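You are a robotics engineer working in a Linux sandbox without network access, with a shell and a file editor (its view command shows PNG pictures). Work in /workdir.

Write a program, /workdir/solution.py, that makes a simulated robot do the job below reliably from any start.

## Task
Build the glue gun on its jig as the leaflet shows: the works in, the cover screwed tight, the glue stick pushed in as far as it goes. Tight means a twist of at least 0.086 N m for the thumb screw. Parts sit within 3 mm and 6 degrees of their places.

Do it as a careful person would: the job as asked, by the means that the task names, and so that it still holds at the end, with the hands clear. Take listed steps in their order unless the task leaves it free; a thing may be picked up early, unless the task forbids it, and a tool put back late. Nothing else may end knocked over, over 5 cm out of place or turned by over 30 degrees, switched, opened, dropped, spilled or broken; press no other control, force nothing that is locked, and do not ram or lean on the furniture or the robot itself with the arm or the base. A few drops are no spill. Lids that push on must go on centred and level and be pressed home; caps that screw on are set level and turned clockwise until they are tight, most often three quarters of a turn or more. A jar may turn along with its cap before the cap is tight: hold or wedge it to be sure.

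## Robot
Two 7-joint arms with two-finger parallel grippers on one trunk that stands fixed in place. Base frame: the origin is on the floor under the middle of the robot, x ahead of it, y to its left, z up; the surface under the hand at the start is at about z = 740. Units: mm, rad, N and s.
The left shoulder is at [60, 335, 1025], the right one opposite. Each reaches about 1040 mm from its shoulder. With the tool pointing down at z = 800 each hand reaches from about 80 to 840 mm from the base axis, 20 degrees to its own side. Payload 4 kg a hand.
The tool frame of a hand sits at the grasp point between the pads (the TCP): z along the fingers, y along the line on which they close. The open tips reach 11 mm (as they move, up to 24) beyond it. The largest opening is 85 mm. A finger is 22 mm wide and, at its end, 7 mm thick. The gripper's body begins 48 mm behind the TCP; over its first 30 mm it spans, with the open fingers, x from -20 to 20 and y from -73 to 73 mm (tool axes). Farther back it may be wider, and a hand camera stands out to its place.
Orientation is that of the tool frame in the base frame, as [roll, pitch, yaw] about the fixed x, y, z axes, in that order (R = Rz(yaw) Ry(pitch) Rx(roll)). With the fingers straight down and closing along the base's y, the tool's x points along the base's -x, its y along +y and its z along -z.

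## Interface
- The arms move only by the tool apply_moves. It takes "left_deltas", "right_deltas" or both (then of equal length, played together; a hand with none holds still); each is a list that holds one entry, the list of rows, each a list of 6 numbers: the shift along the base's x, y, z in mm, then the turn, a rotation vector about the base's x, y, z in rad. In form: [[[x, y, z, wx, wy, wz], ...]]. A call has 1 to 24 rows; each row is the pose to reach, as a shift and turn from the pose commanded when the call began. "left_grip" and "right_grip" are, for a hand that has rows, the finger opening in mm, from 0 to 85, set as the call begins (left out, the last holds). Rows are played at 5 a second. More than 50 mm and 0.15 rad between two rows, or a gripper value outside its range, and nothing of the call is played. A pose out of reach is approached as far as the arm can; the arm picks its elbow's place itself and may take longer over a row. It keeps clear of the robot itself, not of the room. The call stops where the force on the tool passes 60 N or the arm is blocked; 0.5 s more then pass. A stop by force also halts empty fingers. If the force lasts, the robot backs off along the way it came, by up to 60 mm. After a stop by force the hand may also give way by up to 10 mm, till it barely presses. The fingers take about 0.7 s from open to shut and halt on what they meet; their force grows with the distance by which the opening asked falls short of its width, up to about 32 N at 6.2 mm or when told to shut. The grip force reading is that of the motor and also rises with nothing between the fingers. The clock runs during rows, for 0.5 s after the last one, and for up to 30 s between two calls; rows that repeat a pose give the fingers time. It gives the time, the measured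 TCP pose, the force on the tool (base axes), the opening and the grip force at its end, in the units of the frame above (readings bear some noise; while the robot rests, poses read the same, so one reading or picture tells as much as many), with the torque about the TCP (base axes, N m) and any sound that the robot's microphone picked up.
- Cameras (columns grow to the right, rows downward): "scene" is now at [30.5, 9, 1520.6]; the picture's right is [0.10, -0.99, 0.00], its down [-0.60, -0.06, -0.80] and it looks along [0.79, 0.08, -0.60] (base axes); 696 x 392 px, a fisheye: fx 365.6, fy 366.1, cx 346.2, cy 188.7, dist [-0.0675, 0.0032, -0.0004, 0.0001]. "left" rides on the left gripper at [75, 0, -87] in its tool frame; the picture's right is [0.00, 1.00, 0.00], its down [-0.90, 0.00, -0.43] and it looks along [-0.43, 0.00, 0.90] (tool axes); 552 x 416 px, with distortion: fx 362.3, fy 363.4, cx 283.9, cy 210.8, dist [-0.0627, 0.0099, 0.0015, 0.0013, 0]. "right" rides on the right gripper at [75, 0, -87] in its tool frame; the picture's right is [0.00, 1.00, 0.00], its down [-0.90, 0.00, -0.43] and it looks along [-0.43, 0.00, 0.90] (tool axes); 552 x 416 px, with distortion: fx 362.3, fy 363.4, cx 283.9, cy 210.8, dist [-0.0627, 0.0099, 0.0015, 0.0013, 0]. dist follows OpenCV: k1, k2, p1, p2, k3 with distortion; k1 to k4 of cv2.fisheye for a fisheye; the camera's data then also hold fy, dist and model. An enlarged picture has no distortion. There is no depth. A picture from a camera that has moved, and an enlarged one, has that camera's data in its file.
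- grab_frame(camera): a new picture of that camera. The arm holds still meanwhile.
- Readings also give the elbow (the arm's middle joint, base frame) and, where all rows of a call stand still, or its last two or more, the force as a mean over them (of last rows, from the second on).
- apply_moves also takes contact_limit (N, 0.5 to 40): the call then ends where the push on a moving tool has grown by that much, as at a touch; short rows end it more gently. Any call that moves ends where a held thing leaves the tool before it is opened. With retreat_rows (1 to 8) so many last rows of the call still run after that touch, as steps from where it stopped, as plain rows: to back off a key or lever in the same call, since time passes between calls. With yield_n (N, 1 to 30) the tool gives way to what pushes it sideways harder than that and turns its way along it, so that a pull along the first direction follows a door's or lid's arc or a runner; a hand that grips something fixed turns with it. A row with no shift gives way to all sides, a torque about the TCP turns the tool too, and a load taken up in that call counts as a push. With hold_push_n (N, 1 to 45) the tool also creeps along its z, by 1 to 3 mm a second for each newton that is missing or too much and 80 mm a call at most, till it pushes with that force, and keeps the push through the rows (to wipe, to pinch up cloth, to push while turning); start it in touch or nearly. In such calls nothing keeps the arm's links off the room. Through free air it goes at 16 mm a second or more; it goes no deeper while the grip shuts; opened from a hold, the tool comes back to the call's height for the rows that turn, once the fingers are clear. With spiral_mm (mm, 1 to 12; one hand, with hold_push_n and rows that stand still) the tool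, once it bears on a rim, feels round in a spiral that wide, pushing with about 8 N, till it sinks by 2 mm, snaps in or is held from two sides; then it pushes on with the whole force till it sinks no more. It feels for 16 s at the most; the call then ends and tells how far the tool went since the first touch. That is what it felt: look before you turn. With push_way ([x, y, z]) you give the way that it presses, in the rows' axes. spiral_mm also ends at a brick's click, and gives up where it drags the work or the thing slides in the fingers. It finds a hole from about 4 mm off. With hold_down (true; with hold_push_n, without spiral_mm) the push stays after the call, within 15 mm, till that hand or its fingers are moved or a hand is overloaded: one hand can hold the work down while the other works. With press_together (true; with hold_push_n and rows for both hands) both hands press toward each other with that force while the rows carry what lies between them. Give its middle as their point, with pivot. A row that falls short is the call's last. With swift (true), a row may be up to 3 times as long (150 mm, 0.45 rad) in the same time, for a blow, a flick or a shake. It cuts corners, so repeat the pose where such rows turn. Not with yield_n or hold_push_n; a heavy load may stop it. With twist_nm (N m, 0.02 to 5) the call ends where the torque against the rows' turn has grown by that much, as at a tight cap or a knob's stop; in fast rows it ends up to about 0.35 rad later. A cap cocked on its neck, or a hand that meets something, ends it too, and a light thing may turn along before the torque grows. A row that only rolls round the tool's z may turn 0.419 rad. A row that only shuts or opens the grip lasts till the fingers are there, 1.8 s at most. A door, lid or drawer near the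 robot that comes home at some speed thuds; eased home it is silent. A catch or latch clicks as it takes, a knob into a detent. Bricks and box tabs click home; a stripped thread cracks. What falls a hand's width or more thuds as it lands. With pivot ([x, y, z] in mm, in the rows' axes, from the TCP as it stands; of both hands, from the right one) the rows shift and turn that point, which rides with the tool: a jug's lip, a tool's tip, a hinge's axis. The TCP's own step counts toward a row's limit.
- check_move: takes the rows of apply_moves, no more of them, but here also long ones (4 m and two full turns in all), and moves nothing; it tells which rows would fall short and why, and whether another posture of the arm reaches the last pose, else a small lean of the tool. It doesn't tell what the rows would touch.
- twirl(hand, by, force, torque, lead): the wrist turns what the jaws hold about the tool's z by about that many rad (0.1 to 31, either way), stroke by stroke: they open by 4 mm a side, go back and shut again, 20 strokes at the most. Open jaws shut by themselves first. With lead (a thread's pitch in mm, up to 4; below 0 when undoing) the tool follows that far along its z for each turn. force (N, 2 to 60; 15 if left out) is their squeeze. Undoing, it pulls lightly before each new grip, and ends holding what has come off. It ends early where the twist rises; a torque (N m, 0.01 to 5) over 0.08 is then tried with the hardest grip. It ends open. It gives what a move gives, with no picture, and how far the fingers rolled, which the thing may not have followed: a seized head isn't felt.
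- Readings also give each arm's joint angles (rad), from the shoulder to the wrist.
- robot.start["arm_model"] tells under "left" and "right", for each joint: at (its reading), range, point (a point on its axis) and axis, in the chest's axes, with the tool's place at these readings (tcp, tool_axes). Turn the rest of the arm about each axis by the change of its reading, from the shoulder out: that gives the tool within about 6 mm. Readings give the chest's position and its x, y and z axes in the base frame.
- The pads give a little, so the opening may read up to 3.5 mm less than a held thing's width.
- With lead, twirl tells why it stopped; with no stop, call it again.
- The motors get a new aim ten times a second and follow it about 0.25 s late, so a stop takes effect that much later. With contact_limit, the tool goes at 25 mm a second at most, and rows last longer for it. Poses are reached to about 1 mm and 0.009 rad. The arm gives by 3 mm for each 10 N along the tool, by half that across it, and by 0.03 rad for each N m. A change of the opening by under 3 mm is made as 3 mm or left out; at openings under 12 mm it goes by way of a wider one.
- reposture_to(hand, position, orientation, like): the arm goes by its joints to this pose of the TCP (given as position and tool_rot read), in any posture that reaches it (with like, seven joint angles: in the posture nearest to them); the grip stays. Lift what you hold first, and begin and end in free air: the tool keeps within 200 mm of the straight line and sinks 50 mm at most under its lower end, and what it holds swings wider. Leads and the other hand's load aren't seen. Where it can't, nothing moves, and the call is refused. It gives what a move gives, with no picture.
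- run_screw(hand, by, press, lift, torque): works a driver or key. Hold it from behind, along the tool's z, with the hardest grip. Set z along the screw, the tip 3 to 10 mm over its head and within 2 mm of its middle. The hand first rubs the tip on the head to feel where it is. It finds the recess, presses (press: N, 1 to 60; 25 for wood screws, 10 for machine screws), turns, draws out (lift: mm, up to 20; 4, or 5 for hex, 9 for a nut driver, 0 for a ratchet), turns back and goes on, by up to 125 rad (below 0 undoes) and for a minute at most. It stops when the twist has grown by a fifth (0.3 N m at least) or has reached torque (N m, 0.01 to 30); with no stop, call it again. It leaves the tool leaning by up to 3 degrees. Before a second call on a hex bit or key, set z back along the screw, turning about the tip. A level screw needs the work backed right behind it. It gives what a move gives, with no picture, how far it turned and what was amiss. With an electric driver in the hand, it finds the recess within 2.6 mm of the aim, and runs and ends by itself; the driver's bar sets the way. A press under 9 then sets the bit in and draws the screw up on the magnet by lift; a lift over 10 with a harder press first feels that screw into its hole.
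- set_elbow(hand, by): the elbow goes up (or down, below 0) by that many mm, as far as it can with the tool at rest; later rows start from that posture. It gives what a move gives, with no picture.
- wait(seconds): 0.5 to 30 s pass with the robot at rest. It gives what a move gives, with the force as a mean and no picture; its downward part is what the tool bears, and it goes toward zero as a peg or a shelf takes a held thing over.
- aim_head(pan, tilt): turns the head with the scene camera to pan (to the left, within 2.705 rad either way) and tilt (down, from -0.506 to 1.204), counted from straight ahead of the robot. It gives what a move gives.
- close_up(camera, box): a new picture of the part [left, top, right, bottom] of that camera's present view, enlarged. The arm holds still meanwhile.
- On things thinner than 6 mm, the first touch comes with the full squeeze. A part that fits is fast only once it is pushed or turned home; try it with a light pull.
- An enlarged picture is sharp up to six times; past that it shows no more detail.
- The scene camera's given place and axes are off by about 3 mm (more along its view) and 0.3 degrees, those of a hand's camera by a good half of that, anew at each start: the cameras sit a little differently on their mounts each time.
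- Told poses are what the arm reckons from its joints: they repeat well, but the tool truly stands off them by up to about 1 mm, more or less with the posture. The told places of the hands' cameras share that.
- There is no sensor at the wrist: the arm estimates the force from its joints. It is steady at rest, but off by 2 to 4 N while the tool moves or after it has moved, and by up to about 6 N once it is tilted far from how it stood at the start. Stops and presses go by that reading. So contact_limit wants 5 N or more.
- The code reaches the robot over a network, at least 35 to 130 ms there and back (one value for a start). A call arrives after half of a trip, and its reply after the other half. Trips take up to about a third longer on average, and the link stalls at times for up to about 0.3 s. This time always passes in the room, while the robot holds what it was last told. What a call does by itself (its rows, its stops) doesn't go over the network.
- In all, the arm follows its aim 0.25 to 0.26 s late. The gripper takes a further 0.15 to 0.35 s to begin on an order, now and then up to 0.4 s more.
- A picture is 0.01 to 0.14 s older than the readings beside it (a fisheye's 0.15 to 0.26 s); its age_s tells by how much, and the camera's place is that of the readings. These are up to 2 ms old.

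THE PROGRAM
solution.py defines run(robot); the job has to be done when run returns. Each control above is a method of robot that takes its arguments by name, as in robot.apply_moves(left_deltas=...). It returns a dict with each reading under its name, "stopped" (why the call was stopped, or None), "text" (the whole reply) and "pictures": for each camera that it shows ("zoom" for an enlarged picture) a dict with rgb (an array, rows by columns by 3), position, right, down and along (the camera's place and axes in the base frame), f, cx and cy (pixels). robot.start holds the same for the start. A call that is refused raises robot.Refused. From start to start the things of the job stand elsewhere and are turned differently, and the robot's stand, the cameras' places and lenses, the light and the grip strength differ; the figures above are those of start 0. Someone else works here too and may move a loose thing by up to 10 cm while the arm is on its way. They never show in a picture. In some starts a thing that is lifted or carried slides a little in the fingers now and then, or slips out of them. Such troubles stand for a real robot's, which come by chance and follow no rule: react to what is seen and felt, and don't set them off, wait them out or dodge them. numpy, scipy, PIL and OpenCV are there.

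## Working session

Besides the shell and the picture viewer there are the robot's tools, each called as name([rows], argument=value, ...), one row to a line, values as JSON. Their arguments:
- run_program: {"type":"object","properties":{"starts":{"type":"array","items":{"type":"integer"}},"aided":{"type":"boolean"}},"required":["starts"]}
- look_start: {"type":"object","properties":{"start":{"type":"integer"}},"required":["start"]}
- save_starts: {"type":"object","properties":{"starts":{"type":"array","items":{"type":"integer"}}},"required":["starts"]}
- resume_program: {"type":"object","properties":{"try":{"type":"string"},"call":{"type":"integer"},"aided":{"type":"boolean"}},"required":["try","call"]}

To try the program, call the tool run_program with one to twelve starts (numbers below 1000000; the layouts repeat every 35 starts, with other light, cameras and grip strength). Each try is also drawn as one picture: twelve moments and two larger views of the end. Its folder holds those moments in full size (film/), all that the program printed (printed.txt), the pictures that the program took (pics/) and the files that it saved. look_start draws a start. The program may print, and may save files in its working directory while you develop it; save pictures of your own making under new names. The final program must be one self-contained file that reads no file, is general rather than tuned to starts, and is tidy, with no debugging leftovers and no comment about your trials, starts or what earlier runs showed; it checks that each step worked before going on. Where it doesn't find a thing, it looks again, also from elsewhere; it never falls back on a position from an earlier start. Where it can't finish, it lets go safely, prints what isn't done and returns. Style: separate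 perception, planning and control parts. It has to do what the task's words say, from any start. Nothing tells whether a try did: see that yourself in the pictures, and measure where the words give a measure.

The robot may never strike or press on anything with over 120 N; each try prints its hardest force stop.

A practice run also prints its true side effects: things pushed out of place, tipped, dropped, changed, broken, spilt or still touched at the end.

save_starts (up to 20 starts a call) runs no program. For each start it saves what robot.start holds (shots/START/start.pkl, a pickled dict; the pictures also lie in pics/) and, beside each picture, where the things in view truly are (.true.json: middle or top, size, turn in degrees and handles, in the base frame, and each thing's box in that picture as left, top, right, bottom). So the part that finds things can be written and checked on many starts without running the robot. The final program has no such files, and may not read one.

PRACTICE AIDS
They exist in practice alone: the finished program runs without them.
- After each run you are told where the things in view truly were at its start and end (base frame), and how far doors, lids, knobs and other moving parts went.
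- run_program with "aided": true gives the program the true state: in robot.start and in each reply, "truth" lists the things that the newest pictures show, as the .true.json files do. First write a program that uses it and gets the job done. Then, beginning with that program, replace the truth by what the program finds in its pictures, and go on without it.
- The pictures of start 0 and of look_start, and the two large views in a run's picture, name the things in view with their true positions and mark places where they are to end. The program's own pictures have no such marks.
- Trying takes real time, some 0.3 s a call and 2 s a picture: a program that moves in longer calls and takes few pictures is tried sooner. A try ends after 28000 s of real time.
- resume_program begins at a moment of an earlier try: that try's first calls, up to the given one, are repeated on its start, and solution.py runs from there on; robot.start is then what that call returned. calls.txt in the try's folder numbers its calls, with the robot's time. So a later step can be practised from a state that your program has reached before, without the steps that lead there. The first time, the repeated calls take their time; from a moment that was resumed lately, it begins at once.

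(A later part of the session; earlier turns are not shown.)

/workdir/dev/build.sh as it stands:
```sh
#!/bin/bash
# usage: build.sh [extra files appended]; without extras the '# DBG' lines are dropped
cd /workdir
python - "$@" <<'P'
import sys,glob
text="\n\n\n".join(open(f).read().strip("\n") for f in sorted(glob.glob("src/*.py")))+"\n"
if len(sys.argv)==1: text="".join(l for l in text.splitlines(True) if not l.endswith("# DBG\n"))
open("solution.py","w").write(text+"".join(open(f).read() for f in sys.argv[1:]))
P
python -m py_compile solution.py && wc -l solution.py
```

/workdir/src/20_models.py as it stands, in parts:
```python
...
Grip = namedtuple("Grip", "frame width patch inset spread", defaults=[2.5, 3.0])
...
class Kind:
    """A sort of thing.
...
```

resume_program(try="056_start124", call=272)

```text
start 124: the program ran to its end; ended at 863 s after 107 calls; force stops 0; side effects: none; picture: runs/057_start124/film.png
truly, at the start (base frame, mm): heater middle [783.0, 45.0, 758.0], turned 132.0 degrees; red stick sleeve middle [649.0, 213.0, 749.0], turned 66.0 degrees; white feed carriage middle [716.0, 126.0, 758.0], turned 87.0 degrees; black stick guide middle [689.0, 8.0, 751.0], turned 136.0 degrees; glue gun trigger middle [627.0, 12.0, 749.0], turned 3.0 degrees; power switch middle [787.0, 162.0, 762.0], turned -118.0 degrees; pilot light module middle [684.0, 154.0, 761.0], turned 136.0 degrees; battery cell middle [487.0, 135.0, 749.0], turned 145.0 degrees; charging module middle [571.0, 199.0, 753.0], turned -99.0 degrees; glue gun cover middle [666.0, -378.0, 755.0], turned -90.0 degrees; long glue stick middle [799.0, -375.0, 763.0], turned -90.0 degrees; thumb screw middle [593.0, -300.0, 761.0], turned -90.0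 degrees; thumb screw middle [593.0, -345.0, 761.0], turned -90.0 degrees; thumb screw middle [537.0, -394.0, 748.0], turned -160.0 degrees; left gun parts board middle [678.0, 110.0, 748.0], turned -90.0 degrees; right gun parts board middle [688.0, -375.0, 752.0], turned -90.0 degrees
truly, at the end (base frame, mm): heater middle [740.0, -51.0, 767.0], turned -90.0 degrees; red stick sleeve middle [739.0, -100.0, 767.0], turned -90.0 degrees; white feed carriage middle [739.0, -132.0, 767.0], turned 90.0 degrees; black stick guide middle [739.0, -181.0, 767.0], turned -90.0 degrees; glue gun trigger middle [687.0, -128.0, 765.0], turned -93.0 degrees; power switch middle [715.0, -174.0, 771.0], turned 90.0 degrees; pilot light module middle [718.0, -151.0, 771.0], turned 90.0 degrees; battery cell middle [487.0, 135.0, 749.0], turned 145.0 degrees; charging module middle [571.0, 199.0, 753.0], turned -99.0 degrees; glue gun cover middle [666.0, -378.0, 755.0], turned -90.0 degrees; long glue stick middle [799.0, -375.0, 763.0], turned -90.0 degrees; thumb screw middle [593.0, -300.0, 761.0], turned -90.0 degrees; thumb screw middle [593.0, -345.0, 761.0], turned -90.0 degrees; thumb screw middle [537.0, -394.0, 748.0], turned -160.0 degrees; denim shorts middle [647.0, 464.0, 773.0], its own corners (two of the hem, then the upper outer ends) [[637.0, 419.0, 741.0], [767.0, 427.0, 741.0], [765.0, 532.0, 746.0], [617.0, 557.0, 742.0]], the middle of its top edge [723.0, 484.0, 741.0], 18% lying open; right gun parts board middle [688.0, -375.0, 752.0], turned -90.0 degrees
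t 862 calls 379 real 776 cpu 165 MB 403
```

```bash
cd /workdir && cut -c1-170 runs/057_start124/log.txt | grep -v anchor | head -50
```

```text
 561 c272 == the trigger
 567 c276   measure trigger ok (0.44 0.91 True) at [626.6  13.  748.7] moved [ 0.3  0.8 -0.4] up (0.99 0.11 -0.00) (n0 n1)
 567 c276  plan trigger (right 56.60 stage 21.40 10 45) 22.7s
 612 c282  pick ((0.46 34.59) (0.56 0.72)) width 56.50 
 621 c284    ! apply_moves stopped in row 18 (right hand): the held thing left the tool; the commanded pose is now the measured one ()
 621 c284   TRAVEL SHORT right [-0.1 -0.1 -0.8  0.2  0.1 -0.2] goal [458.6  -6.5 793.2] [600.  125.9  71.4  14.3] roll 114.48
 621 c284  LAY DOWN 1.20
 633 c290   measure trigger NOTFOUND (0.25 0.33 True) at [449.9  -0.1 752.5] moved [0. 0. 0.] up (0.57 0.07 0.82) (n2 n3)
 647 c294 find_large cover ([ 667. -379.  756.] [ 667. -379.  756.])
 647 c297 find_large right board ([ 688. -375.  752.] [ 688. -375.  752.] [ 688. -375.  752.])
 647 c300 find_large left board ([677. 110. 748.] [678. 110. 748.] [678. 110. 748.])
 647 c302 find_large leaflet ([ 924. -120.  872.] [ 924. -120.  872.])
 647 c323 find_parts ((trigger [503.  -9. 748.] (138 37 29)) (charging module [566. 199. 757.] (44)) (cell [487. 135. 749.] (177 17)) (stick [ 797. -373.  768.] (281 62 4
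 691 c327   measure trigger ok (0.61 0.75 False) at [502.3  -7.8 748.1] moved [-0.4  1.  -0.1] up (-0.02 0.05 -1.00) (n4 n5)
 691 c327  plan trigger (left 56.60 stage 42.76 55 14) 23.0s
 728 c333  pick ((0.72 90.06) (1.14 0.23)) width 56.50 
 735 c336   held ((0.73 88.46) (0.74 89.30)) [-0.3  0.3  0.3  0.2  0.6 -0.1] n6
 738 c338   lower -0.80 xy [ 0.3 -0.6  0.2 -0.   0.2] F [-1.3  1.2 -1.6]
 748 c345   measure trigger ok (0.51 0.64 True) at [453.4   0.3 748. ] moved [ 3.1  1.  -2.7] up (0.99 0.11 -0.00) (n7 n8)
 748 c345  plan trigger (left 56.60 stage 19.73 0 55) 20.9s
 787 c350  pick ((0.56 56.99) (0.37 0.49)) width 56.50 
 791 c352   held ((0.71 77.47) (0.72 80.17)) [ 1.  -0.1  0.2 -3.4 -0.  -2.5] n9
 795 c354   lower 0.25 xy [-0.   0.1 -0.2  0.1  0.3] F [0.7 1.7 0.3]
 807 c361   measure trigger ok (0.64 0.77 False) at [451.7   4.5 747.8] moved [ 1.7  4.5 -5.1] up (-0.01 0.05 1.00) (n10 n11)
 807 c361  plan trigger (right 12.40 final 3.35 2 0) 0.4s
 822 c367  pick ((0.57 45.80) (1.83 0.74)) width 12.80 
 827 c369   held ((0.44 13.63) (0.50 18.77)) [-0.   0.1  0.1 -0.1  0.6  0.3] n12
 832 c371   lower 0.64 xy [ 0.8  0.5  0.2 -0.3 -0.4] F [ 0.3 -2.5  5. ]
 842 c378   measure trigger ok (0.55 1.13 True) at [ 686.7 -126.7  764.6] moved [-1.  -0.1 -1.9] up (-0.01 0.05 1.00) (n13 n14)
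 842 c378   error trigger ([ 0.   0.  -0.2] [ 2.9  0.7 -2.5]) 
 862 c379 == end
```

```bash
cd /workdir && dev/build.sh dev/dbg.py
```

```text
2791 solution.py
```

run_program(starts=[159,194,229,125,127,140,142,143,144,145,146,147])

```text
start 159: the program ran to its end; ended at 1851 s after 815 calls; force stops 0; side effects: none; picture: runs/058_start159/film.png
truly, at the start (base frame, mm): heater middle [783.0, 45.0, 758.0], turned 132.0 degrees; red stick sleeve middle [649.0, 213.0, 749.0], turned 66.0 degrees; white feed carriage middle [716.0, 126.0, 758.0], turned 87.0 degrees; black stick guide middle [689.0, 8.0, 751.0], turned 136.0 degrees; glue gun trigger middle [627.0, 12.0, 749.0], turned 3.0 degrees; power switch middle [787.0, 162.0, 762.0], turned -118.0 degrees; pilot light module middle [684.0, 154.0, 761.0], turned 136.0 degrees; battery cell middle [487.0, 135.0, 749.0], turned 145.0 degrees; charging module middle [571.0, 199.0, 753.0], turned -99.0 degrees; glue gun cover middle [666.0, -378.0, 755.0], turned -90.0 degrees; long glue stick middle [799.0, -375.0, 763.0], turned -90.0 degrees; thumb screw middle [593.0, -300.0, 761.0], turned -90.0 degrees; thumb screw middle [593.0, -345.0, 761.0], turned -90.0 degrees; thumb screw middle [537.0, -394.0, 748.0], turned -160.0 degrees; right gun parts board middle [688.0, -375.0, 752.0], turned -90.0 degrees; glue gun housing middle [673.0, -127.0, 765.0], turned -90.0 degrees
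truly, at the end (base frame, mm): heater middle [740.0, -49.0, 767.0], turned -89.0 degrees; red stick sleeve middle [740.0, -98.0, 767.0], turned 91.0 degrees; white feed carriage middle [740.0, -130.0, 767.0], turned 91.0 degrees; black stick guide middle [740.0, -180.0, 767.0], turned 91.0 degrees; glue gun trigger middle [688.0, -129.0, 765.0], turned -88.0 degrees; power switch middle [717.0, -174.0, 771.0], turned 90.0 degrees; pilot light module middle [719.0, -150.0, 770.0], turned -179.0 degrees; battery cell middle [667.0, -176.0, 766.0], turned 101.0 degrees; charging module middle [619.0, -186.0, 766.0], turned 101.0 degrees; glue gun cover middle [673.0, -126.0, 774.0], turned -89.0 degrees; long glue stick middle [740.0, -159.0, 767.0], turned 91.0 degrees; thumb screw middle [754.0, -154.0, 779.0], turned -81.0 degrees; thumb screw middle [718.0, -100.0, 779.0], turned 113.0 degrees; denim shorts middle [647.0, 464.0, 773.0], its own corners (two of the hem, then the upper outer ends) [[637.0, 419.0, 741.0], [767.0, 427.0, 741.0], [765.0, 532.0, 746.0], [617.0, 557.0, 742.0]], the middle of its top edge [723.0, 484.0, 741.0], 18% lying open; right gun parts board middle [688.0, -375.0, 752.0], turned -90.0 degrees
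t 1851 calls 815 real 3306 cpu 424 MB 364

start 194: the program ran to its end; ended at 1908 s after 913 calls; force stops 0; side effects: none; picture: runs/058_start194/film.png
truly, at the start (base frame, mm): heater middle [783.0, 45.0, 758.0], turned 132.0 degrees; red stick sleeve middle [649.0, 213.0, 749.0], turned 66.0 degrees; white feed carriage middle [716.0, 126.0, 758.0], turned 87.0 degrees; black stick guide middle [689.0, 8.0, 751.0], turned 136.0 degrees; glue gun trigger middle [627.0, 12.0, 749.0], turned 3.0 degrees; power switch middle [787.0, 162.0, 762.0], turned -118.0 degrees; pilot light module middle [684.0, 154.0, 761.0], turned 136.0 degrees; battery cell middle [487.0, 135.0, 749.0], turned 145.0 degrees; charging module middle [571.0, 199.0, 753.0], turned -99.0 degrees; glue gun cover middle [666.0, -378.0, 755.0], turned -90.0 degrees; long glue stick middle [799.0, -375.0, 763.0], turned -90.0 degrees; thumb screw middle [593.0, -300.0, 761.0], turned -90.0 degrees; thumb screw middle [593.0, -345.0, 761.0], turned -90.0 degrees; thumb screw middle [537.0, -394.0, 748.0], turned -160.0 degrees; glue gun housing middle [673.0, -127.0, 765.0], turned -90.0 degrees; glue gun jig middle [678.0, -120.0, 750.0], turned -90.0 degrees
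truly, at the end (base frame, mm): heater middle [740.0, -49.0, 767.0], turned -89.0 degrees; red stick sleeve middle [739.0, -99.0, 767.0], turned -90.0 degrees; white feed carriage middle [740.0, -130.0, 767.0], turned 90.0 degrees; black stick guide middle [740.0, -180.0, 767.0], turned 90.0 degrees; glue gun trigger middle [687.0, -128.0, 765.0], turned -89.0 degrees; power switch middle [717.0, -173.0, 771.0], turned 90.0 degrees; pilot light module middle [719.0, -150.0, 770.0], turned -179.0 degrees; battery cell middle [667.0, -177.0, 766.0], turned 101.0 degrees; charging module middle [619.0, -186.0, 766.0], turned 101.0 degrees; glue gun cover middle [673.0, -126.0, 774.0], turned -89.0 degrees; long glue stick middle [740.0, -159.0, 767.0], turned 89.0 degrees; thumb screw middle [754.0, -154.0, 779.0], turned -95.0 degrees; thumb screw middle [718.0, -100.0, 779.0], turned 140.0 degrees; denim shorts middle [647.0, 464.0, 773.0], its own corners (two of the hem, then the upper outer ends) [[637.0, 419.0, 741.0], [767.0, 427.0, 741.0], [765.0, 532.0, 746.0], [617.0, 557.0, 742.0]], the middle of its top edge [723.0, 484.0, 741.0], 18% lying open; right gun parts board middle [688.0, -375.0, 752.0], turned -90.0 degrees
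t 1907 calls 913 real 3408 cpu 492 MB 414

start 229: the program ran to its end; ended at 1855 s after 853 calls; force stops 0; side effects: none; picture: runs/058_start229/film.png
truly, at the start (base frame, mm): heater middle [783.0, 45.0, 758.0], turned 132.0 degrees; red stick sleeve middle [649.0, 213.0, 749.0], turned 66.0 degrees; white feed carriage middle [716.0, 126.0, 758.0], turned 87.0 degrees; black stick guide middle [689.0, 8.0, 751.0], turned 136.0 degrees; glue gun trigger middle [627.0, 12.0, 749.0], turned 3.0 degrees; power switch middle [787.0, 162.0, 762.0], turned -118.0 degrees; pilot light module middle [684.0, 154.0, 761.0], turned 136.0 degrees; battery cell middle [487.0, 135.0, 749.0], turned 145.0 degrees; charging module middle [571.0, 199.0, 753.0], turned -99.0 degrees; glue gun cover middle [666.0, -378.0, 755.0], turned -90.0 degrees; long glue stick middle [799.0, -375.0, 763.0], turned -90.0 degrees; thumb screw middle [593.0, -300.0, 761.0], turned -90.0 degrees; thumb screw middle [593.0, -345.0, 761.0], turned -90.0 degrees; thumb screw middle [537.0, -394.0, 748.0], turned -160.0 degrees; right gun parts board middle [688.0, -375.0, 752.0], turned -90.0 degrees; left gun parts board middle [678.0, 110.0, 748.0], turned -90.0 degrees
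truly, at the end (base frame, mm): heater middle [740.0, -49.0, 767.0], turned -89.0 degrees; red stick sleeve middle [740.0, -98.0, 767.0], turned 91.0 degrees; white feed carriage middle [740.0, -130.0, 767.0], turned 91.0 degrees; black stick guide middle [741.0, -180.0, 767.0], turned 90.0 degrees; glue gun trigger middle [688.0, -129.0, 765.0], turned -88.0 degrees; power switch middle [717.0, -173.0, 771.0], turned 91.0 degrees; pilot light module middle [719.0, -150.0, 770.0], turned -179.0 degrees; battery cell middle [667.0, -177.0, 766.0], turned -79.0 degrees; charging module middle [620.0, -186.0, 766.0], turned 101.0 degrees; glue gun cover middle [674.0, -126.0, 774.0], turned -89.0 degrees; long glue stick middle [740.0, -159.0, 767.0], turned 90.0 degrees; thumb screw middle [754.0, -154.0, 779.0], turned -121.0 degrees; thumb screw middle [718.0, -100.0, 779.0], turned 87.0 degrees; denim shorts middle [647.0, 464.0, 773.0], its own corners (two of the hem, then the upper outer ends) [[637.0, 419.0, 741.0], [767.0, 427.0, 741.0], [765.0, 532.0, 746.0], [617.0, 557.0, 742.0]], the middle of its top edge [723.0, 484.0, 741.0], 18% lying open; right gun parts board middle [688.0, -375.0, 752.0], turned -90.0 degrees
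t 1855 calls 853 real 3298 cpu 427 MB 406

start 125: the program ran to its end; ended at 1510 s after 682 calls; force stops 0; side effects: none; picture: runs/058_start125/film.png
truly, at the start (base frame, mm): heater middle [742.0, 132.0, 758.0], turned 157.0 degrees; red stick sleeve middle [667.0, 285.0, 758.0], turned 34.0 degrees; white feed carriage middle [660.0, 194.0, 758.0], turned 38.0 degrees; black stick guide middle [653.0, 137.0, 758.0], turned -28.0 degrees; glue gun trigger middle [532.0, 149.0, 756.0], turned -145.0 degrees; power switch middle [614.0, 272.0, 762.0], turned -88.0 degrees; pilot light module middle [708.0, 248.0, 761.0], turned -134.0 degrees; battery cell middle [573.0, 211.0, 757.0], turned -90.0 degrees; charging module middle [547.0, 310.0, 750.0], turned 85.0 degrees; glue gun cover middle [597.0, -275.0, 755.0], turned -90.0 degrees; long glue stick middle [729.0, -271.0, 763.0], turned -90.0 degrees; thumb screw middle [524.0, -197.0, 761.0], turned -90.0 degrees; thumb screw middle [524.0, -242.0, 761.0], turned -90.0 degrees; thumb screw middle [494.0, -263.0, 750.0], turned 101.0 degrees; right gun parts board middle [619.0, -272.0, 752.0], turned -90.0 degrees; glue gun housing middle [623.0, -27.0, 765.0], turned -90.0 degrees
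truly, at the end (base frame, mm): heater middle [690.0, 51.0, 767.0], turned -89.0 degrees; red stick sleeve middle [690.0, 1.0, 767.0], turned 90.0 degrees; white feed carriage middle [690.0, -30.0, 767.0], turned -89.0 degrees; black stick guide middle [690.0, -80.0, 767.0], turned -90.0 degrees; glue gun trigger middle [637.0, -28.0, 765.0], turned -90.0 degrees; power switch middle [666.0, -73.0, 771.0], turned 91.0 degrees; pilot light module middle [669.0, -50.0, 770.0], turned -179.0 degrees; battery cell middle [617.0, -77.0, 766.0], turned 101.0 degrees; charging module middle [569.0, -86.0, 766.0], turned -79.0 degrees; glue gun cover middle [623.0, -26.0, 774.0], turned -89.0 degrees; long glue stick middle [690.0, -59.0, 767.0], turned 90.0 degrees; thumb screw middle [704.0, -54.0, 779.0], turned -115.0 degrees; thumb screw middle [668.0, -1.0, 779.0], turned -126.0 degrees; denim shorts middle [597.0, 564.0, 773.0], its own corners (two of the hem, then the upper outer ends) [[587.0, 518.0, 741.0], [717.0, 527.0, 741.0], [715.0, 632.0, 746.0], [567.0, 657.0, 742.0]], the middle of its top edge [673.0, 584.0, 741.0], 18% lying open; right gun parts board middle [619.0, -272.0, 752.0], turned -90.0 degrees; left gun parts board middle [628.0, 210.0, 748.0], turned -90.0 degrees
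t 1510 calls 682 real 2719 cpu 294 MB 367

start 127: the program ran to its end; ended at 1728 s after 796 calls; force stops 0; side effects: none; picture: runs/058_start127/film.png
truly, at the start (base frame, mm): heater middle [754.0, 196.0, 758.0], turned -60.0 degrees; red stick sleeve middle [719.0, 272.0, 758.0], turned -117.0 degrees; white feed carriage middle [700.0, 205.0, 758.0], turned -90.0 degrees; black stick guide middle [791.0, 112.0, 749.0], turned 24.0 degrees; glue gun trigger middle [626.0, 160.0, 756.0], turned -90.0 degrees; power switch middle [545.0, 230.0, 749.0], turned 24.0 degrees; pilot light module middle [777.0, 274.0, 761.0], turned -137.0 degrees; battery cell middle [544.0, 190.0, 753.0], turned 58.0 degrees; charging module middle [598.0, 304.0, 745.0], turned 8.0 degrees; glue gun cover middle [669.0, -286.0, 755.0], turned -88.0 degrees; long glue stick middle [802.0, -278.0, 763.0], turned -88.0 degrees; thumb screw middle [593.0, -210.0, 761.0], turned -88.0 degrees; thumb screw middle [594.0, -255.0, 761.0], turned -88.0 degrees; thumb screw middle [529.0, -349.0, 748.0], turned 123.0 degrees; left gun parts board middle [678.0, 210.0, 748.0], turned -90.0 degrees; glue gun jig middle [678.0, -20.0, 750.0], turned -90.0 degrees
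truly, at the end (base frame, mm): heater middle [740.0, 51.0, 767.0], turned -89.0 degrees; red stick sleeve middle [740.0, 1.0, 767.0], turned -89.0 degrees; white feed carriage middle [740.0, -30.0, 767.0], turned -89.0 degrees; black stick guide middle [740.0, -80.0, 767.0], turned -89.0 degrees; glue gun trigger middle [687.0, -28.0, 765.0], turned -90.0 degrees; power switch middle [717.0, -74.0, 771.0], turned 91.0 degrees; pilot light module middle [719.0, -50.0, 770.0], turned -179.0 degrees; battery cell middle [667.0, -77.0, 766.0], turned -79.0 degrees; charging module middle [620.0, -87.0, 766.0], turned 101.0 degrees; glue gun cover middle [673.0, -26.0, 774.0], turned -89.0 degrees; thumb screw middle [754.0, -54.0, 779.0], turned -86.0 degrees; thumb screw middle [718.0, 0.0, 779.0], turned 137.0 degrees; denim shorts middle [647.0, 564.0, 773.0], its own corners (two of the hem, then the upper outer ends) [[637.0, 519.0, 741.0], [767.0, 527.0, 741.0], [765.0, 632.0, 746.0], [617.0, 657.0, 742.0]], the middle of its top edge [723.0, 584.0, 741.0], 18% lying open; right gun parts board middle [691.0, -281.0, 752.0], turned -88.0 degrees
t 1728 calls 796 real 3042 cpu 296 MB 355

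start 140: the program ran to its end; ended at 1876 s after 865 calls; force stops 0; side effects: none; picture: runs/058_start140/film.png
truly, at the start (base frame, mm): heater middle [777.0, 152.0, 758.0], turned 60.0 degrees; red stick sleeve middle [744.0, 289.0, 758.0], turned 174.0 degrees; white feed carriage middle [750.0, 231.0, 758.0], turned 49.0 degrees; black stick guide middle [696.0, 171.0, 758.0], turned 14.0 degrees; glue gun trigger middle [534.0, 193.0, 748.0], turned -168.0 degrees; power switch middle [616.0, 318.0, 746.0], turned -149.0 degrees; pilot light module middle [779.0, 288.0, 761.0], turned 73.0 degrees; battery cell middle [515.0, 66.0, 749.0], turned 125.0 degrees; charging module middle [573.0, 304.0, 745.0], turned 164.0 degrees; glue gun cover middle [666.0, -278.0, 755.0], turned -90.0 degrees; long glue stick middle [799.0, -275.0, 763.0], turned -90.0 degrees; thumb screw middle [588.0, -171.0, 749.0], turned 166.0 degrees; thumb screw middle [593.0, -245.0, 761.0], turned -90.0 degrees; thumb screw middle [547.0, -279.0, 748.0], turned -144.0 degrees; right gun parts board middle [688.0, -275.0, 752.0], turned -90.0 degrees; glue gun housing middle [673.0, -27.0, 765.0], turned -90.0 degrees
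truly, at the end (base frame, mm): heater middle [739.0, 50.0, 767.0], turned -90.0 degrees; red stick sleeve middle [739.0, 1.0, 767.0], turned 91.0 degrees; white feed carriage middle [740.0, -30.0, 767.0], turned 90.0 degrees; black stick guide middle [740.0, -80.0, 767.0], turned 90.0 degrees; glue gun trigger middle [687.0, -27.0, 765.0], turned -92.0 degrees; power switch middle [716.0, -74.0, 771.0], turned 90.0 degrees; pilot light module middle [719.0, -50.0, 770.0], turned 90.0 degrees; battery cell middle [667.0, -77.0, 766.0], turned -79.0 degrees; charging module middle [618.0, -86.0, 766.0], turned 101.0 degrees; glue gun cover middle [672.0, -26.0, 774.0], turned -89.0 degrees; long glue stick middle [739.0, -59.0, 767.0], turned 90.0 degrees; thumb screw middle [599.0, -90.0, 779.0], turned 89.0 degrees; thumb screw middle [754.0, -54.0, 779.0], turned -89.0 degrees; thumb screw middle [718.0, -1.0, 779.0], turned 135.0 degrees; denim shorts middle [647.0, 564.0, 773.0], its own corners (two of the hem, then the upper outer ends) [[637.0, 519.0, 741.0], [767.0, 527.0, 741.0], [765.0, 632.0, 746.0], [617.0, 657.0, 742.0]], the middle of its top edge [723.0, 584.0, 741.0], 18% lying open; right gun parts board middle [688.0, -275.0, 752.0], turned -90.0 degrees
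t 1876 calls 865 real 3357 cpu 343 MB 348

start 142: the program ran to its end; ended at 1609 s after 741 calls; force stops 0; side effects: none; picture: runs/058_start142/film.png
truly, at the start (base frame, mm): heater middle [689.0, 196.0, 758.0], turned -85.0 degrees; red stick sleeve middle [747.0, 296.0, 750.0], turned 99.0 degrees; white feed carriage middle [634.0, 215.0, 758.0], turned -85.0 degrees; black stick guide middle [654.0, 144.0, 758.0], turned 168.0 degrees; glue gun trigger middle [469.0, 25.0, 748.0], turned 106.0 degrees; power switch middle [747.0, 127.0, 754.0], turned 102.0 degrees; pilot light module middle [686.0, 300.0, 761.0], turned -127.0 degrees; battery cell middle [519.0, 187.0, 757.0], turned -96.0 degrees; charging module middle [649.0, 273.0, 757.0], turned -85.0 degrees; glue gun cover middle [616.0, -279.0, 755.0], turned -90.0 degrees; long glue stick middle [749.0, -275.0, 763.0], turned -90.0 degrees; thumb screw middle [543.0, -200.0, 761.0], turned -90.0 degrees; thumb screw middle [709.0, -175.0, 750.0], turned 22.0 degrees; thumb screw middle [500.0, -294.0, 751.0], turned 72.0 degrees; right gun parts board middle [638.0, -275.0, 752.0], turned -90.0 degrees; glue gun housing middle [623.0, -28.0, 765.0], turned -90.0 degrees
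truly, at the end (base frame, mm): heater middle [689.0, 51.0, 767.0], turned -89.0 degrees; red stick sleeve middle [690.0, 1.0, 767.0], turned 91.0 degrees; white feed carriage middle [691.0, -30.0, 767.0], turned 91.0 degrees; black stick guide middle [690.0, -81.0, 767.0], turned 90.0 degrees; glue gun trigger middle [637.0, -28.0, 765.0], turned -90.0 degrees; power switch middle [666.0, -74.0, 771.0], turned 90.0 degrees; pilot light module middle [670.0, -51.0, 770.0], turned -179.0 degrees; battery cell middle [617.0, -77.0, 766.0], turned 101.0 degrees; charging module middle [569.0, -86.0, 766.0], turned 102.0 degrees; glue gun cover middle [623.0, -26.0, 774.0], turned -90.0 degrees; thumb screw middle [704.0, -54.0, 779.0], turned -130.0 degrees; thumb screw middle [668.0, -1.0, 779.0], turned 149.0 degrees; denim shorts middle [597.0, 564.0, 773.0], its own corners (two of the hem, then the upper outer ends) [[587.0, 518.0, 741.0], [717.0, 527.0, 741.0], [715.0, 632.0, 746.0], [567.0, 657.0, 742.0]], the middle of its top edge [673.0, 584.0, 741.0], 18% lying open; left gun parts board middle [612.0, 219.0, 748.0], turned -85.0 degrees; right gun parts board middle [637.0, -275.0, 752.0], turned -90.0 degrees; yellow backdrop cloth middle [632.0, -658.0, 767.0], its own corners [[569.0, -553.0, 741.0], [634.0, -614.0, 741.0], [693.0, -711.0, 769.0], [671.0, -604.0, 757.0]], 18% lying open
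t 1609 calls 741 real 2952 cpu 356 MB 428

start 143: the program ran to its end; ended at 3492 s after 2065 calls; force stops 0; side effects: none; picture: runs/058_start143/film.png
truly, at the start (base frame, mm): heater middle [720.0, 127.0, 758.0], turned -123.0 degrees; red stick sleeve middle [563.0, 197.0, 758.0], turned 15.0 degrees; white feed carriage middle [621.0, 149.0, 758.0], turned 59.0 degrees; black stick guide middle [650.0, 105.0, 758.0], turned -90.0 degrees; glue gun trigger middle [576.0, 110.0, 756.0], turned -90.0 degrees; power switch middle [665.0, 269.0, 746.0], turned 14.0 degrees; pilot light module middle [722.0, 193.0, 761.0], turned 16.0 degrees; battery cell middle [469.0, 137.0, 749.0], turned -92.0 degrees; charging module middle [524.0, 198.0, 757.0], turned -57.0 degrees; glue gun cover middle [616.0, -328.0, 755.0], turned -90.0 degrees; long glue stick middle [749.0, -325.0, 763.0], turned -90.0 degrees; thumb screw middle [543.0, -250.0, 761.0], turned -90.0 degrees; thumb screw middle [543.0, -295.0, 761.0], turned -90.0 degrees; thumb screw middle [479.0, -366.0, 748.0], turned 142.0 degrees; right gun parts board middle [638.0, -325.0, 752.0], turned -90.0 degrees; glue gun housing middle [623.0, -77.0, 765.0], turned -90.0 degrees
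truly, at the end (base frame, mm): heater middle [689.0, 1.0, 767.0], turned -89.0 degrees; red stick sleeve middle [690.0, -49.0, 767.0], turned 91.0 degrees; white feed carriage middle [690.0, -81.0, 767.0], turned 91.0 degrees; black stick guide middle [690.0, -130.0, 767.0], turned -90.0 degrees; glue gun trigger middle [637.0, -75.0, 765.0], turned -97.0 degrees; power switch middle [666.0, -124.0, 771.0], turned -90.0 degrees; pilot light module middle [669.0, -100.0, 770.0], turned 1.0 degrees; battery cell middle [617.0, -127.0, 766.0], turned -79.0 degrees; charging module middle [569.0, -137.0, 766.0], turned 101.0 degrees; glue gun cover middle [623.0, -76.0, 774.0], turned -89.0 degrees; long glue stick middle [690.0, -109.0, 767.0], turned -91.0 degrees; thumb screw middle [704.0, -104.0, 779.0], turned 82.0 degrees; thumb screw middle [549.0, -140.0, 779.0], turned 81.0 degrees; thumb screw middle [668.0, -50.0, 779.0], turned 95.0 degrees; denim shorts middle [597.0, 514.0, 773.0], its own corners (two of the hem, then the upper outer ends) [[587.0, 468.0, 741.0], [717.0, 477.0, 741.0], [715.0, 582.0, 746.0], [567.0, 607.0, 742.0]], the middle of its top edge [673.0, 534.0, 741.0], 18% lying open; right gun parts board middle [638.0, -325.0, 752.0], turned -90.0 degrees
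Stopped: the stick does not get to its place. Not done: the glue stick, the last check of the trigger
t 3492 calls 2065 real 5495 cpu 1226 MB 489

start 144: the program ran to its end; ended at 1629 s after 759 calls; force stops 0; side effects: none; picture: runs/058_start144/film.png
truly, at the start (base frame, mm): heater middle [732.0, 203.0, 758.0], turned 75.0 degrees; red stick sleeve middle [682.0, 319.0, 749.0], turned -167.0 degrees; white feed carriage middle [681.0, 205.0, 758.0], turned 145.0 degrees; black stick guide middle [650.0, 155.0, 758.0], turned -90.0 degrees; glue gun trigger middle [474.0, 100.0, 748.0], turned -74.0 degrees; power switch middle [530.0, 247.0, 762.0], turned -146.0 degrees; pilot light module middle [700.0, 260.0, 761.0], turned -90.0 degrees; battery cell middle [499.0, 178.0, 754.0], turned 101.0 degrees; charging module middle [540.0, 312.0, 745.0], turned -168.0 degrees; glue gun cover middle [622.0, -284.0, 755.0], turned -87.0 degrees; long glue stick middle [756.0, -274.0, 763.0], turned -87.0 degrees; thumb screw middle [546.0, -209.0, 761.0], turned -87.0 degrees; thumb screw middle [534.0, -171.0, 748.0], turned 13.0 degrees; thumb screw middle [489.0, -370.0, 748.0], turned 173.0 degrees; right gun parts board middle [644.0, -279.0, 752.0], turned -87.0 degrees; left gun parts board middle [628.0, 210.0, 748.0], turned -90.0 degrees
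truly, at the end (base frame, mm): heater middle [689.0, 51.0, 767.0], turned -89.0 degrees; red stick sleeve middle [690.0, 1.0, 767.0], turned 90.0 degrees; white feed carriage middle [691.0, -30.0, 767.0], turned 91.0 degrees; black stick guide middle [690.0, -80.0, 767.0], turned -89.0 degrees; glue gun trigger middle [637.0, -27.0, 765.0], turned -91.0 degrees; power switch middle [667.0, -73.0, 771.0], turned 91.0 degrees; pilot light module middle [670.0, -49.0, 770.0], turned -89.0 degrees; battery cell middle [617.0, -77.0, 766.0], turned 101.0 degrees; charging module middle [569.0, -86.0, 766.0], turned 101.0 degrees; glue gun cover middle [623.0, -26.0, 774.0], turned -89.0 degrees; thumb screw middle [704.0, -54.0, 779.0], turned -83.0 degrees; thumb screw middle [668.0, 0.0, 779.0], turned 120.0 degrees; denim shorts middle [597.0, 564.0, 773.0], its own corners (two of the hem, then the upper outer ends) [[587.0, 518.0, 741.0], [717.0, 527.0, 741.0], [715.0, 632.0, 746.0], [567.0, 657.0, 742.0]], the middle of its top edge [673.0, 584.0, 741.0], 18% lying open; right gun parts board middle [644.0, -279.0, 752.0], turned -88.0 degrees; left gun parts board middle [628.0, 210.0, 748.0], turned -90.0 degrees; yellow backdrop cloth middle [632.0, -657.0, 767.0], its own corners [[569.0, -553.0, 741.0], [634.0, -613.0, 741.0], [693.0, -711.0, 769.0], [672.0, -604.0, 757.0]], 18% lying open
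t 1629 calls 759 real 3029 cpu 387 MB 425

start 145: the program ran to its end; ended at 2046 s after 942 calls; force stops 0; side effects: none; picture: runs/058_start145/film.png
truly, at the start (base frame, mm): heater middle [733.0, 231.0, 758.0], turned -153.0 degrees; red stick sleeve middle [586.0, 317.0, 749.0], turned -172.0 degrees; white feed carriage middle [683.0, 164.0, 758.0], turned -176.0 degrees; black stick guide middle [637.0, 111.0, 751.0], turned 163.0 degrees; glue gun trigger middle [465.0, 169.0, 748.0], turned 152.0 degrees; power switch middle [766.0, 267.0, 746.0], turned 73.0 degrees; pilot light module middle [698.0, 286.0, 761.0], turned -27.0 degrees; battery cell middle [563.0, 107.0, 749.0], turned -94.0 degrees; charging module middle [533.0, 284.0, 757.0], turned -114.0 degrees; glue gun cover middle [616.0, -278.0, 755.0], turned -90.0 degrees; long glue stick middle [749.0, -275.0, 763.0], turned -90.0 degrees; thumb screw middle [561.0, -161.0, 748.0], turned -3.0 degrees; thumb screw middle [543.0, -245.0, 761.0], turned -90.0 degrees; thumb screw middle [482.0, -330.0, 748.0], turned 14.0 degrees; left gun parts board middle [628.0, 210.0, 748.0], turned -90.0 degrees; glue gun housing middle [623.0, -27.0, 765.0], turned -90.0 degrees
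truly, at the end (base frame, mm): heater middle [690.0, 51.0, 767.0], turned -89.0 degrees; red stick sleeve middle [690.0, 1.0, 767.0], turned 91.0 degrees; white feed carriage middle [690.0, -30.0, 767.0], turned 90.0 degrees; black stick guide middle [690.0, -80.0, 767.0], turned -90.0 degrees; glue gun trigger middle [637.0, -29.0, 765.0], turned -88.0 degrees; power switch middle [666.0, -74.0, 771.0], turned 91.0 degrees; pilot light module middle [669.0, -50.0, 770.0], turned -89.0 degrees; battery cell middle [617.0, -77.0, 766.0], turned 101.0 degrees; charging module middle [569.0, -86.0, 766.0], turned 101.0 degrees; glue gun cover middle [623.0, -27.0, 774.0], turned -89.0 degrees; thumb screw middle [704.0, -54.0, 779.0], turned 24.0 degrees; thumb screw middle [668.0, 0.0, 779.0], turned 115.0 degrees; denim shorts middle [597.0, 564.0, 773.0], its own corners (two of the hem, then the upper outer ends) [[587.0, 518.0, 741.0], [717.0, 527.0, 741.0], [715.0, 632.0, 746.0], [567.0, 657.0, 742.0]], the middle of its top edge [673.0, 584.0, 741.0], 18% lying open; right gun parts board middle [638.0, -276.0, 752.0], turned -90.0 degrees; left gun parts board middle [628.0, 210.0, 748.0], turned -90.0 degrees; yellow backdrop cloth middle [632.0, -657.0, 767.0], its own corners [[569.0, -553.0, 741.0], [634.0, -613.0, 741.0], [693.0, -711.0, 769.0], [672.0, -604.0, 757.0]], 18% lying open
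t 2045 calls 942 real 3372 cpu 423 MB 436

start 146: the program ran to its end; ended at 2995 s after 1607 calls; force stops 0; side effects: none; picture: runs/058_start146/film.png
truly, at the start (base frame, mm): heater middle [753.0, 282.0, 758.0], turned -90.0 degrees; red stick sleeve middle [641.0, 361.0, 758.0], turned -4.0 degrees; white feed carriage middle [702.0, 325.0, 758.0], turned 71.0 degrees; black stick guide middle [711.0, 253.0, 758.0], turned -26.0 degrees; glue gun trigger middle [511.0, 240.0, 748.0], turned 92.0 degrees; power switch middle [747.0, 389.0, 762.0], turned 112.0 degrees; pilot light module middle [774.0, 371.0, 761.0], turned -89.0 degrees; battery cell middle [623.0, 311.0, 757.0], turned -90.0 degrees; charging module middle [671.0, 369.0, 757.0], turned -98.0 degrees; glue gun cover middle [666.0, -178.0, 755.0], turned -90.0 degrees; long glue stick middle [799.0, -175.0, 763.0], turned -90.0 degrees; thumb screw middle [741.0, -65.0, 748.0], turned -43.0 degrees; thumb screw middle [593.0, -145.0, 761.0], turned -90.0 degrees; thumb screw middle [504.0, -222.0, 748.0], turned -67.0 degrees; right gun parts board middle [688.0, -175.0, 752.0], turned -90.0 degrees; glue gun housing middle [673.0, 73.0, 765.0], turned -90.0 degrees
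truly, at the end (base frame, mm): heater middle [739.0, 151.0, 767.0], turned -89.0 degrees; red stick sleeve middle [740.0, 101.0, 767.0], turned -89.0 degrees; white feed carriage middle [741.0, 70.0, 767.0], turned -89.0 degrees; black stick guide middle [741.0, 20.0, 767.0], turned -89.0 degrees; glue gun trigger middle [687.0, 75.0, 765.0], turned -97.0 degrees; power switch middle [717.0, 27.0, 771.0], turned 91.0 degrees; pilot light module middle [720.0, 50.0, 770.0], turned -179.0 degrees; battery cell middle [667.0, 23.0, 766.0], turned 101.0 degrees; charging module middle [619.0, 14.0, 766.0], turned 102.0 degrees; glue gun cover middle [673.0, 74.0, 774.0], turned -89.0 degrees; long glue stick middle [741.0, 41.0, 767.0], turned -90.0 degrees; thumb screw middle [754.0, 46.0, 779.0], turned 82.0 degrees; thumb screw middle [718.0, 100.0, 779.0], turned 126.0 degrees; left gun parts board middle [678.0, 310.0, 748.0], turned -90.0 degrees; denim shorts middle [647.0, 664.0, 773.0], its own corners (two of the hem, then the upper outer ends) [[636.0, 619.0, 741.0], [767.0, 627.0, 741.0], [765.0, 732.0, 746.0], [617.0, 757.0, 742.0]], the middle of its top edge [723.0, 684.0, 741.0], 18% lying open
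Stopped: the stick does not get to its place. Not done: the glue stick, the last check of the trigger
t 2994 calls 1607 real 4834 cpu 978 MB 489

start 147: the program ran to its end; ended at 1552 s after 739 calls; force stops 0; side effects: none; picture: runs/058_start147/film.png
truly, at the start (base frame, mm): heater middle [724.0, 212.0, 758.0], turned -12.0 degrees; red stick sleeve middle [581.0, 285.0, 758.0], turned -5.0 degrees; white feed carriage middle [633.0, 214.0, 758.0], turned 103.0 degrees; black stick guide middle [711.0, 166.0, 758.0], turned 177.0 degrees; glue gun trigger middle [552.0, 170.0, 756.0], turned 102.0 degrees; power switch middle [704.0, 261.0, 762.0], turned 74.0 degrees; pilot light module middle [617.0, 299.0, 745.0], turned -130.0 degrees; battery cell middle [485.0, 190.0, 749.0], turned -155.0 degrees; charging module middle [504.0, 253.0, 745.0], turned 60.0 degrees; glue gun cover middle [616.0, -278.0, 755.0], turned -90.0 degrees; long glue stick middle [749.0, -275.0, 763.0], turned -90.0 degrees; thumb screw middle [543.0, -200.0, 761.0], turned -90.0 degrees; thumb screw middle [628.0, -158.0, 748.0], turned -85.0 degrees; thumb screw middle [471.0, -287.0, 748.0], turned 34.0 degrees; left gun parts board middle [629.0, 205.0, 748.0], turned -90.0 degrees; glue gun housing middle [623.0, -27.0, 765.0], turned -90.0 degrees
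truly, at the end (base frame, mm): heater middle [690.0, 50.0, 767.0], turned -89.0 degrees; red stick sleeve middle [690.0, 1.0, 767.0], turned 90.0 degrees; white feed carriage middle [690.0, -31.0, 767.0], turned -89.0 degrees; black stick guide middle [690.0, -80.0, 767.0], turned -90.0 degrees; glue gun trigger middle [637.0, -29.0, 765.0], turned -89.0 degrees; power switch middle [666.0, -74.0, 771.0], turned 90.0 degrees; pilot light module middle [669.0, -50.0, 770.0], turned -180.0 degrees; battery cell middle [617.0, -77.0, 766.0], turned 101.0 degrees; charging module middle [569.0, -86.0, 766.0], turned 101.0 degrees; glue gun cover middle [622.0, -27.0, 774.0], turned -90.0 degrees; thumb screw middle [704.0, -54.0, 779.0], turned 64.0 degrees; thumb screw middle [668.0, -1.0, 779.0], turned 64.0 degrees; denim shorts middle [597.0, 564.0, 773.0], its own corners (two of the hem, then the upper outer ends) [[587.0, 518.0, 741.0], [717.0, 527.0, 741.0], [715.0, 632.0, 746.0], [567.0, 657.0, 742.0]], the middle of its top edge [673.0, 584.0, 741.0], 18% lying open; right gun parts board middle [638.0, -275.0, 752.0], turned -90.0 degrees; left gun parts board middle [629.0, 205.0, 748.0], turned -90.0 degrees; yellow backdrop cloth middle [632.0, -657.0, 767.0], its own corners [[569.0, -553.0, 741.0], [634.0, -613.0, 741.0], [693.0, -711.0, 769.0], [672.0, -604.0, 757.0]], 18% lying open
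t 1551 calls 739 real 2728 cpu 291 MB 367
```

```bash
cd /workdir; for s in 143 146; do echo == $s; sed -n '/== the glue stick/,$p' runs/058_start$s/log.txt | grep -vE "anchor|find_large|feel again" | cut -c1-175 | head -32; done
```

```text
== 143
1577 c761 == the glue stick
1586 c765   measure stick ok (0.69 0.98 False) at [ 748.3 -324.3  762.4] moved [ 1.  -4.3 -5.2] up (0.00 0.00 1.00) (n118 n119)
1586 c765  plan stick (right 7 final 1.66 0 0) 1.1s
1599 c770  pick ((0.83 147.15) (0.53 0.08)) width 6.80 
1601 c772   held ((0.85 55.32) (0.86 61.05)) [ 0.5  0.1  0.1 -0.  -0.1  0.1] n120
1615 c777   bear down left [ 0.1  0.  -0.1 -0.  -0.1  0. ] F [-10.    4.8  24.6] tilt 12.09
1615 c777  thread
1617 c778     at [228.7  -0.4  31. ] F [1.3 0.9 0.5] 
1620 c779     at [197.5  -0.6  30.5] F [ 1.1  1.6 -0.6] stop
1622 c780     at [195.1   0.4  31.3] F [ 0.5 -2.1  0.1] stop
1625 c781     at [177.1   0.4  30.6] F [  0.8 -10.3   0.5] 
1625 c781  drive
1626 c782     at [177.    0.4  30.5] F [  0.9 -10.4   0.5] 
1633 c784     at [95.   0.6 29.8] F [  0.7 -18.8   1.5] 
1634 c785     at [95.6  0.1 29.6] F [ 4.4 -1.  -1.3] 
1638 c787     at [94.6 -0.  67. ] F [ 0.   1.6 -0.7] 
1653 c794   measure stick NOTFOUND (0.57 0.00 True) at [ 689.3 -187.5  766.5] moved [0. 0. 0.] up (0.01 0.00 -1.00) (n121 n122)
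1665 c826 find_parts ((stick [510. 161. 752.] (68 58)))
1690 c831   measure stick NOTFOUND (0.53 0.32 True) at [509.9 161.4 751.5] moved [0. 0. 0.] up (0.00 -0.00 1.00) (n123 n124)
1698 c835   measure stick ok (0.78 0.27 False) at [ 758.5 -347.4  746.3] moved [ 18.4  -9.6 -21.2] up (0.00 -0.00 1.00) (n125 n126)
1698 c835  plan stick NONE 4.4s
1698 c835  plan stick NONE 7.5s
1698 c835  SCOOP None
1715 c867 find_parts ((stick [510. 161. 752.] (67 44)))
1744 c872   measure stick NOTFOUND (0.53 0.32 True) at [509.9 161.5 751.5] moved [0. 0. 0.] up (0.00 -0.00 1.00) (n127 n128)
1754 c876   measure stick NOTFOUND (0.69 0.00 True) at [ 739.9 -337.7  767.5] moved [0. 0. 0.] up (-0.00 -0.00 1.00) (n129 n130)
1817 c909 find_parts ((stick [521. -25. 756.] (99 68 56)))
1824 c913   measure stick NOTFOUND (0.45 0.10 True) at [521.3 -25.1 755.5] moved [0. 0. 0.] up (-0.00 -0.00 1.00) (n131 n132)
1835 c917   measure stick NOTFOUND (0.51 0.33 True) at [523.2 154.7 751.5] moved [0. 0. 0.] up (-0.00 -0.00 1.00) (n133 n134)
1845 c921   measure stick ok (0.45 0.49 True) at [ 780.6 -319.4  742.2] moved [ 35.1  14.3 -25.3] up (-0.00 -0.00 1.00) (n135 n136)
1845 c921  plan stick NONE 4.0s
1845 c921  plan stick NONE 7.9s
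== 146
1668 c787 == the glue stick
1678 c792   measure stick ok (0.59 0.85 True) at [ 798.8 -174.3  763.7] moved [ 2.6 -0.8 -3.6] up (-0.00 -0.00 1.00) (n122 n123)
1678 c792  plan stick (right 7 final 7.48 14 15) 1.2s
1699 c799  pick ((0.85 121.44) (0.68 0.13)) width 6.90 
1701 c801   held ((0.73 43.73) (0.73 43.79)) [-0.2  0.4 -0.  -0.   0.   0.3] n124
1718 c807   bear down left [ 0.1 -0.1 -0.1  0.  -0.2  0. ] F [-11.9   1.9  24.6] tilt 11.98
1718 c807  thread
1719 c808     at [229.   -3.6  33.6] F [ 0.7 -0.1 -1.2] 
1724 c809     at [175.2  -3.2  32.9] F [ 0.7 -7.3 -3.2] 
1724 c809  drive
1725 c810     at [174.9  -3.2  32.8] F [ 0.9 -7.2 -3.2] 
1733 c812     at [95.4 -2.5 30.7] F [ 0.9 -2.4 -2.8] stop
1734 c813     at [95.1 -2.5 30.3] F [ 2.  -2.8 -3.4] stop
1735 c814     at [95.2 -2.6 30. ] F [ 1.7 -3.8 -3.8] 
1739 c816     at [94.9 -5.6 67.8] F [ 1.3  1.6 -1. ] 
1754 c824   measure stick NOTFOUND (0.64 0.00 True) at [740.7 -35.  766.3] moved [0. 0. 0.] up (0.01 -0.26 -0.97) (n125 n126)
1769 c856 find_parts ((stick [ 787. -193.  768.] (50 37 37)))
1789 c860   measure stick NOTFOUND (0.42 0.07 True) at [ 787.3 -193.1  767.5] moved [0. 0. 0.] up (0.00 -0.00 1.00) (n127 n128)
1802 c864   measure stick NOTFOUND (0.75 0.17 True) at [709.5 233.9 751.5] moved [0. 0. 0.] up (0.00 -0.00 1.00) (n129 n130)
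1815 c868   measure stick NOTFOUND (0.76 0.18 False) at [ 731.2 -267.7  751.5] moved [0. 0. 0.] up (-0.00 0.00 1.00) (n131 n132)
1868 c900 find_parts ((stick [570.  77. 756.] (145 88 67)))
1875 c904   measure stick NOTFOUND (0.50 0.02 True) at [569.8  77.3 755.5] moved [0. 0. 0.] up (-0.00 0.00 1.00) (n133 n134)
1886 c908   measure stick NOTFOUND (0.56 0.05 True) at [565.4 311.1 743.5] moved [0. 0. 0.] up (0.00 -0.00 1.00) (n135 n136)
1900 c913   measure stick ok (0.87 0.30 False) at [ 808.2 -196.6  747.7] moved [  8.4  -5.7 -15.9] up (0.00 -0.00 1.00) (n137 n138)
1900 c913  plan stick NONE 5.4s
1900 c913  plan stick NONE 10.6s
1900 c913  SCOOP None
1916 c944 find_parts ((stick [ 802. -138.  764.] (53)))
1939 c948   measure stick ok (0.67 0.78 True) at [834.1 -87.3 747.3] moved [ 31.9  50.3 -16.3] up (0.00 -0.00 1.00) (n139 n140)
1939 c948  plan stick NONE 5.2s
1939 c948  plan stick NONE 10.7s
1939 c948  SCOOP None
```

```bash
cd /workdir && sed -n 305,325p src/40_survey.py; grep -n -A10 "def threaded" src/40_survey.py; sed -n '/^def stick_at/,/^$/p' src/20_models.py; grep -n "STICK_HOME\b.*=" src/20_models.py; for s in 159 194 229; do grep -E "plan trigger|FAILED|!" runs/058_start$s/log.txt | cut -c1-120; done
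```

```text
        for T in ranked()[0][-1] @ CUBE_TURNS if part.name in BORED else ():
            consider(T, gap(flattened(kind, T), T)[1] < 2)
        for *_, T in ranked()[:2]:
            consider(T, False)
            consider(flattened(kind, results[-1][-1]), True, NEAR_REACHES[-3:])
        _, share, _, T = ranked()[0]
        if share > 0.6:
            break
        best = T if large else found[0][1]
        spot, span = apply(best, shape.centre), max(9, shape.reach / 4)
        bottom = shape.bottom(best) - 12 * large
    _, share, expected, T = ranked()[0]
    glossy = kind.name == "cover" or kind.name == "screw" and world.uppermost in around
    tinged = 0.15 * (shape.solids[0].colour in ("black", "grey") and share > 0.52)
    colour = max(colour_share(shape, T, cues, others) + tinged, 0.38 * glossy) + 0.2 * expected
    part.quality = share, colour, leaning  # DBG
    taken = not large and not expected and world.taken(shape, T, part)
    there = share > 0.3 and colour > 0.25 and share + colour > 0.85
    return kind.rolled(T) if there and not taken else None


71:    def threaded(self, T):
72-        """Whether the stick, lying at T, runs into the opening in the gun's rear."""
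73-        x, y, z = apply(inverse(T) @ self["housing"].pose, (REAR_WALL, 0, BORE))
74-        return np.hypot(y, z) < 5 and abs(x) < 100
75-
76-    def move(self, thing, T):
77-        """Note a new pose of a thing; the housing and what is fitted to it move as one."""
78-        change = T @ np.linalg.inv(thing.pose)
79-        together = [t for t in self.known() if t.placed]
80-        for t in together if thing.placed else [thing]:
81-            t.pose = change @ t.pose
def stick_at(tip, droop=0.0):
    """The pose, in the gun's frame, of the stick when its tip has come to that x."""
    return shift(GUIDE_MOUTH, 0, BORE) @ turn(Y, droop) @ shift(tip + 75 - GUIDE_MOUTH)

16:STICK_OUT, REAR_WALL, GUIDE_MOUTH, STICK_HOME = 86.0, 72.0, 62.0, -43.0
 538 c253  plan trigger (right 56.60 stage 21.40 10 45) 22.2s
 608 c271  plan trigger (right 12.40 final 2.35 2 0) 0.4s
 129 c62    ! apply_moves stopped in row 8 (left hand): the held thing left the tool; the commanded pose is now the meas
 638 c308  plan trigger (right 56.60 stage 21.40 10 45) 20.4s
 692 c316    ! apply_moves stopped in row 18 (right hand): the held thing left the tool; the commanded pose is now the m
 770 c359  plan trigger (right 12.40 final 2.35 2 0) 0.3s
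 875 c406  PICK FAILED ((0.10 -42.71) (0.07 0.49)) width 24.70 12.50
 125 c61    ! apply_moves stopped in row 8 (left hand): the held thing left the tool; the commanded pose is now the meas
 645 c312  plan trigger (right 56.60 stage 21.40 10 45) 20.4s
 716 c330  plan trigger (right 12.40 final 2.35 2 0) 0.4s
```

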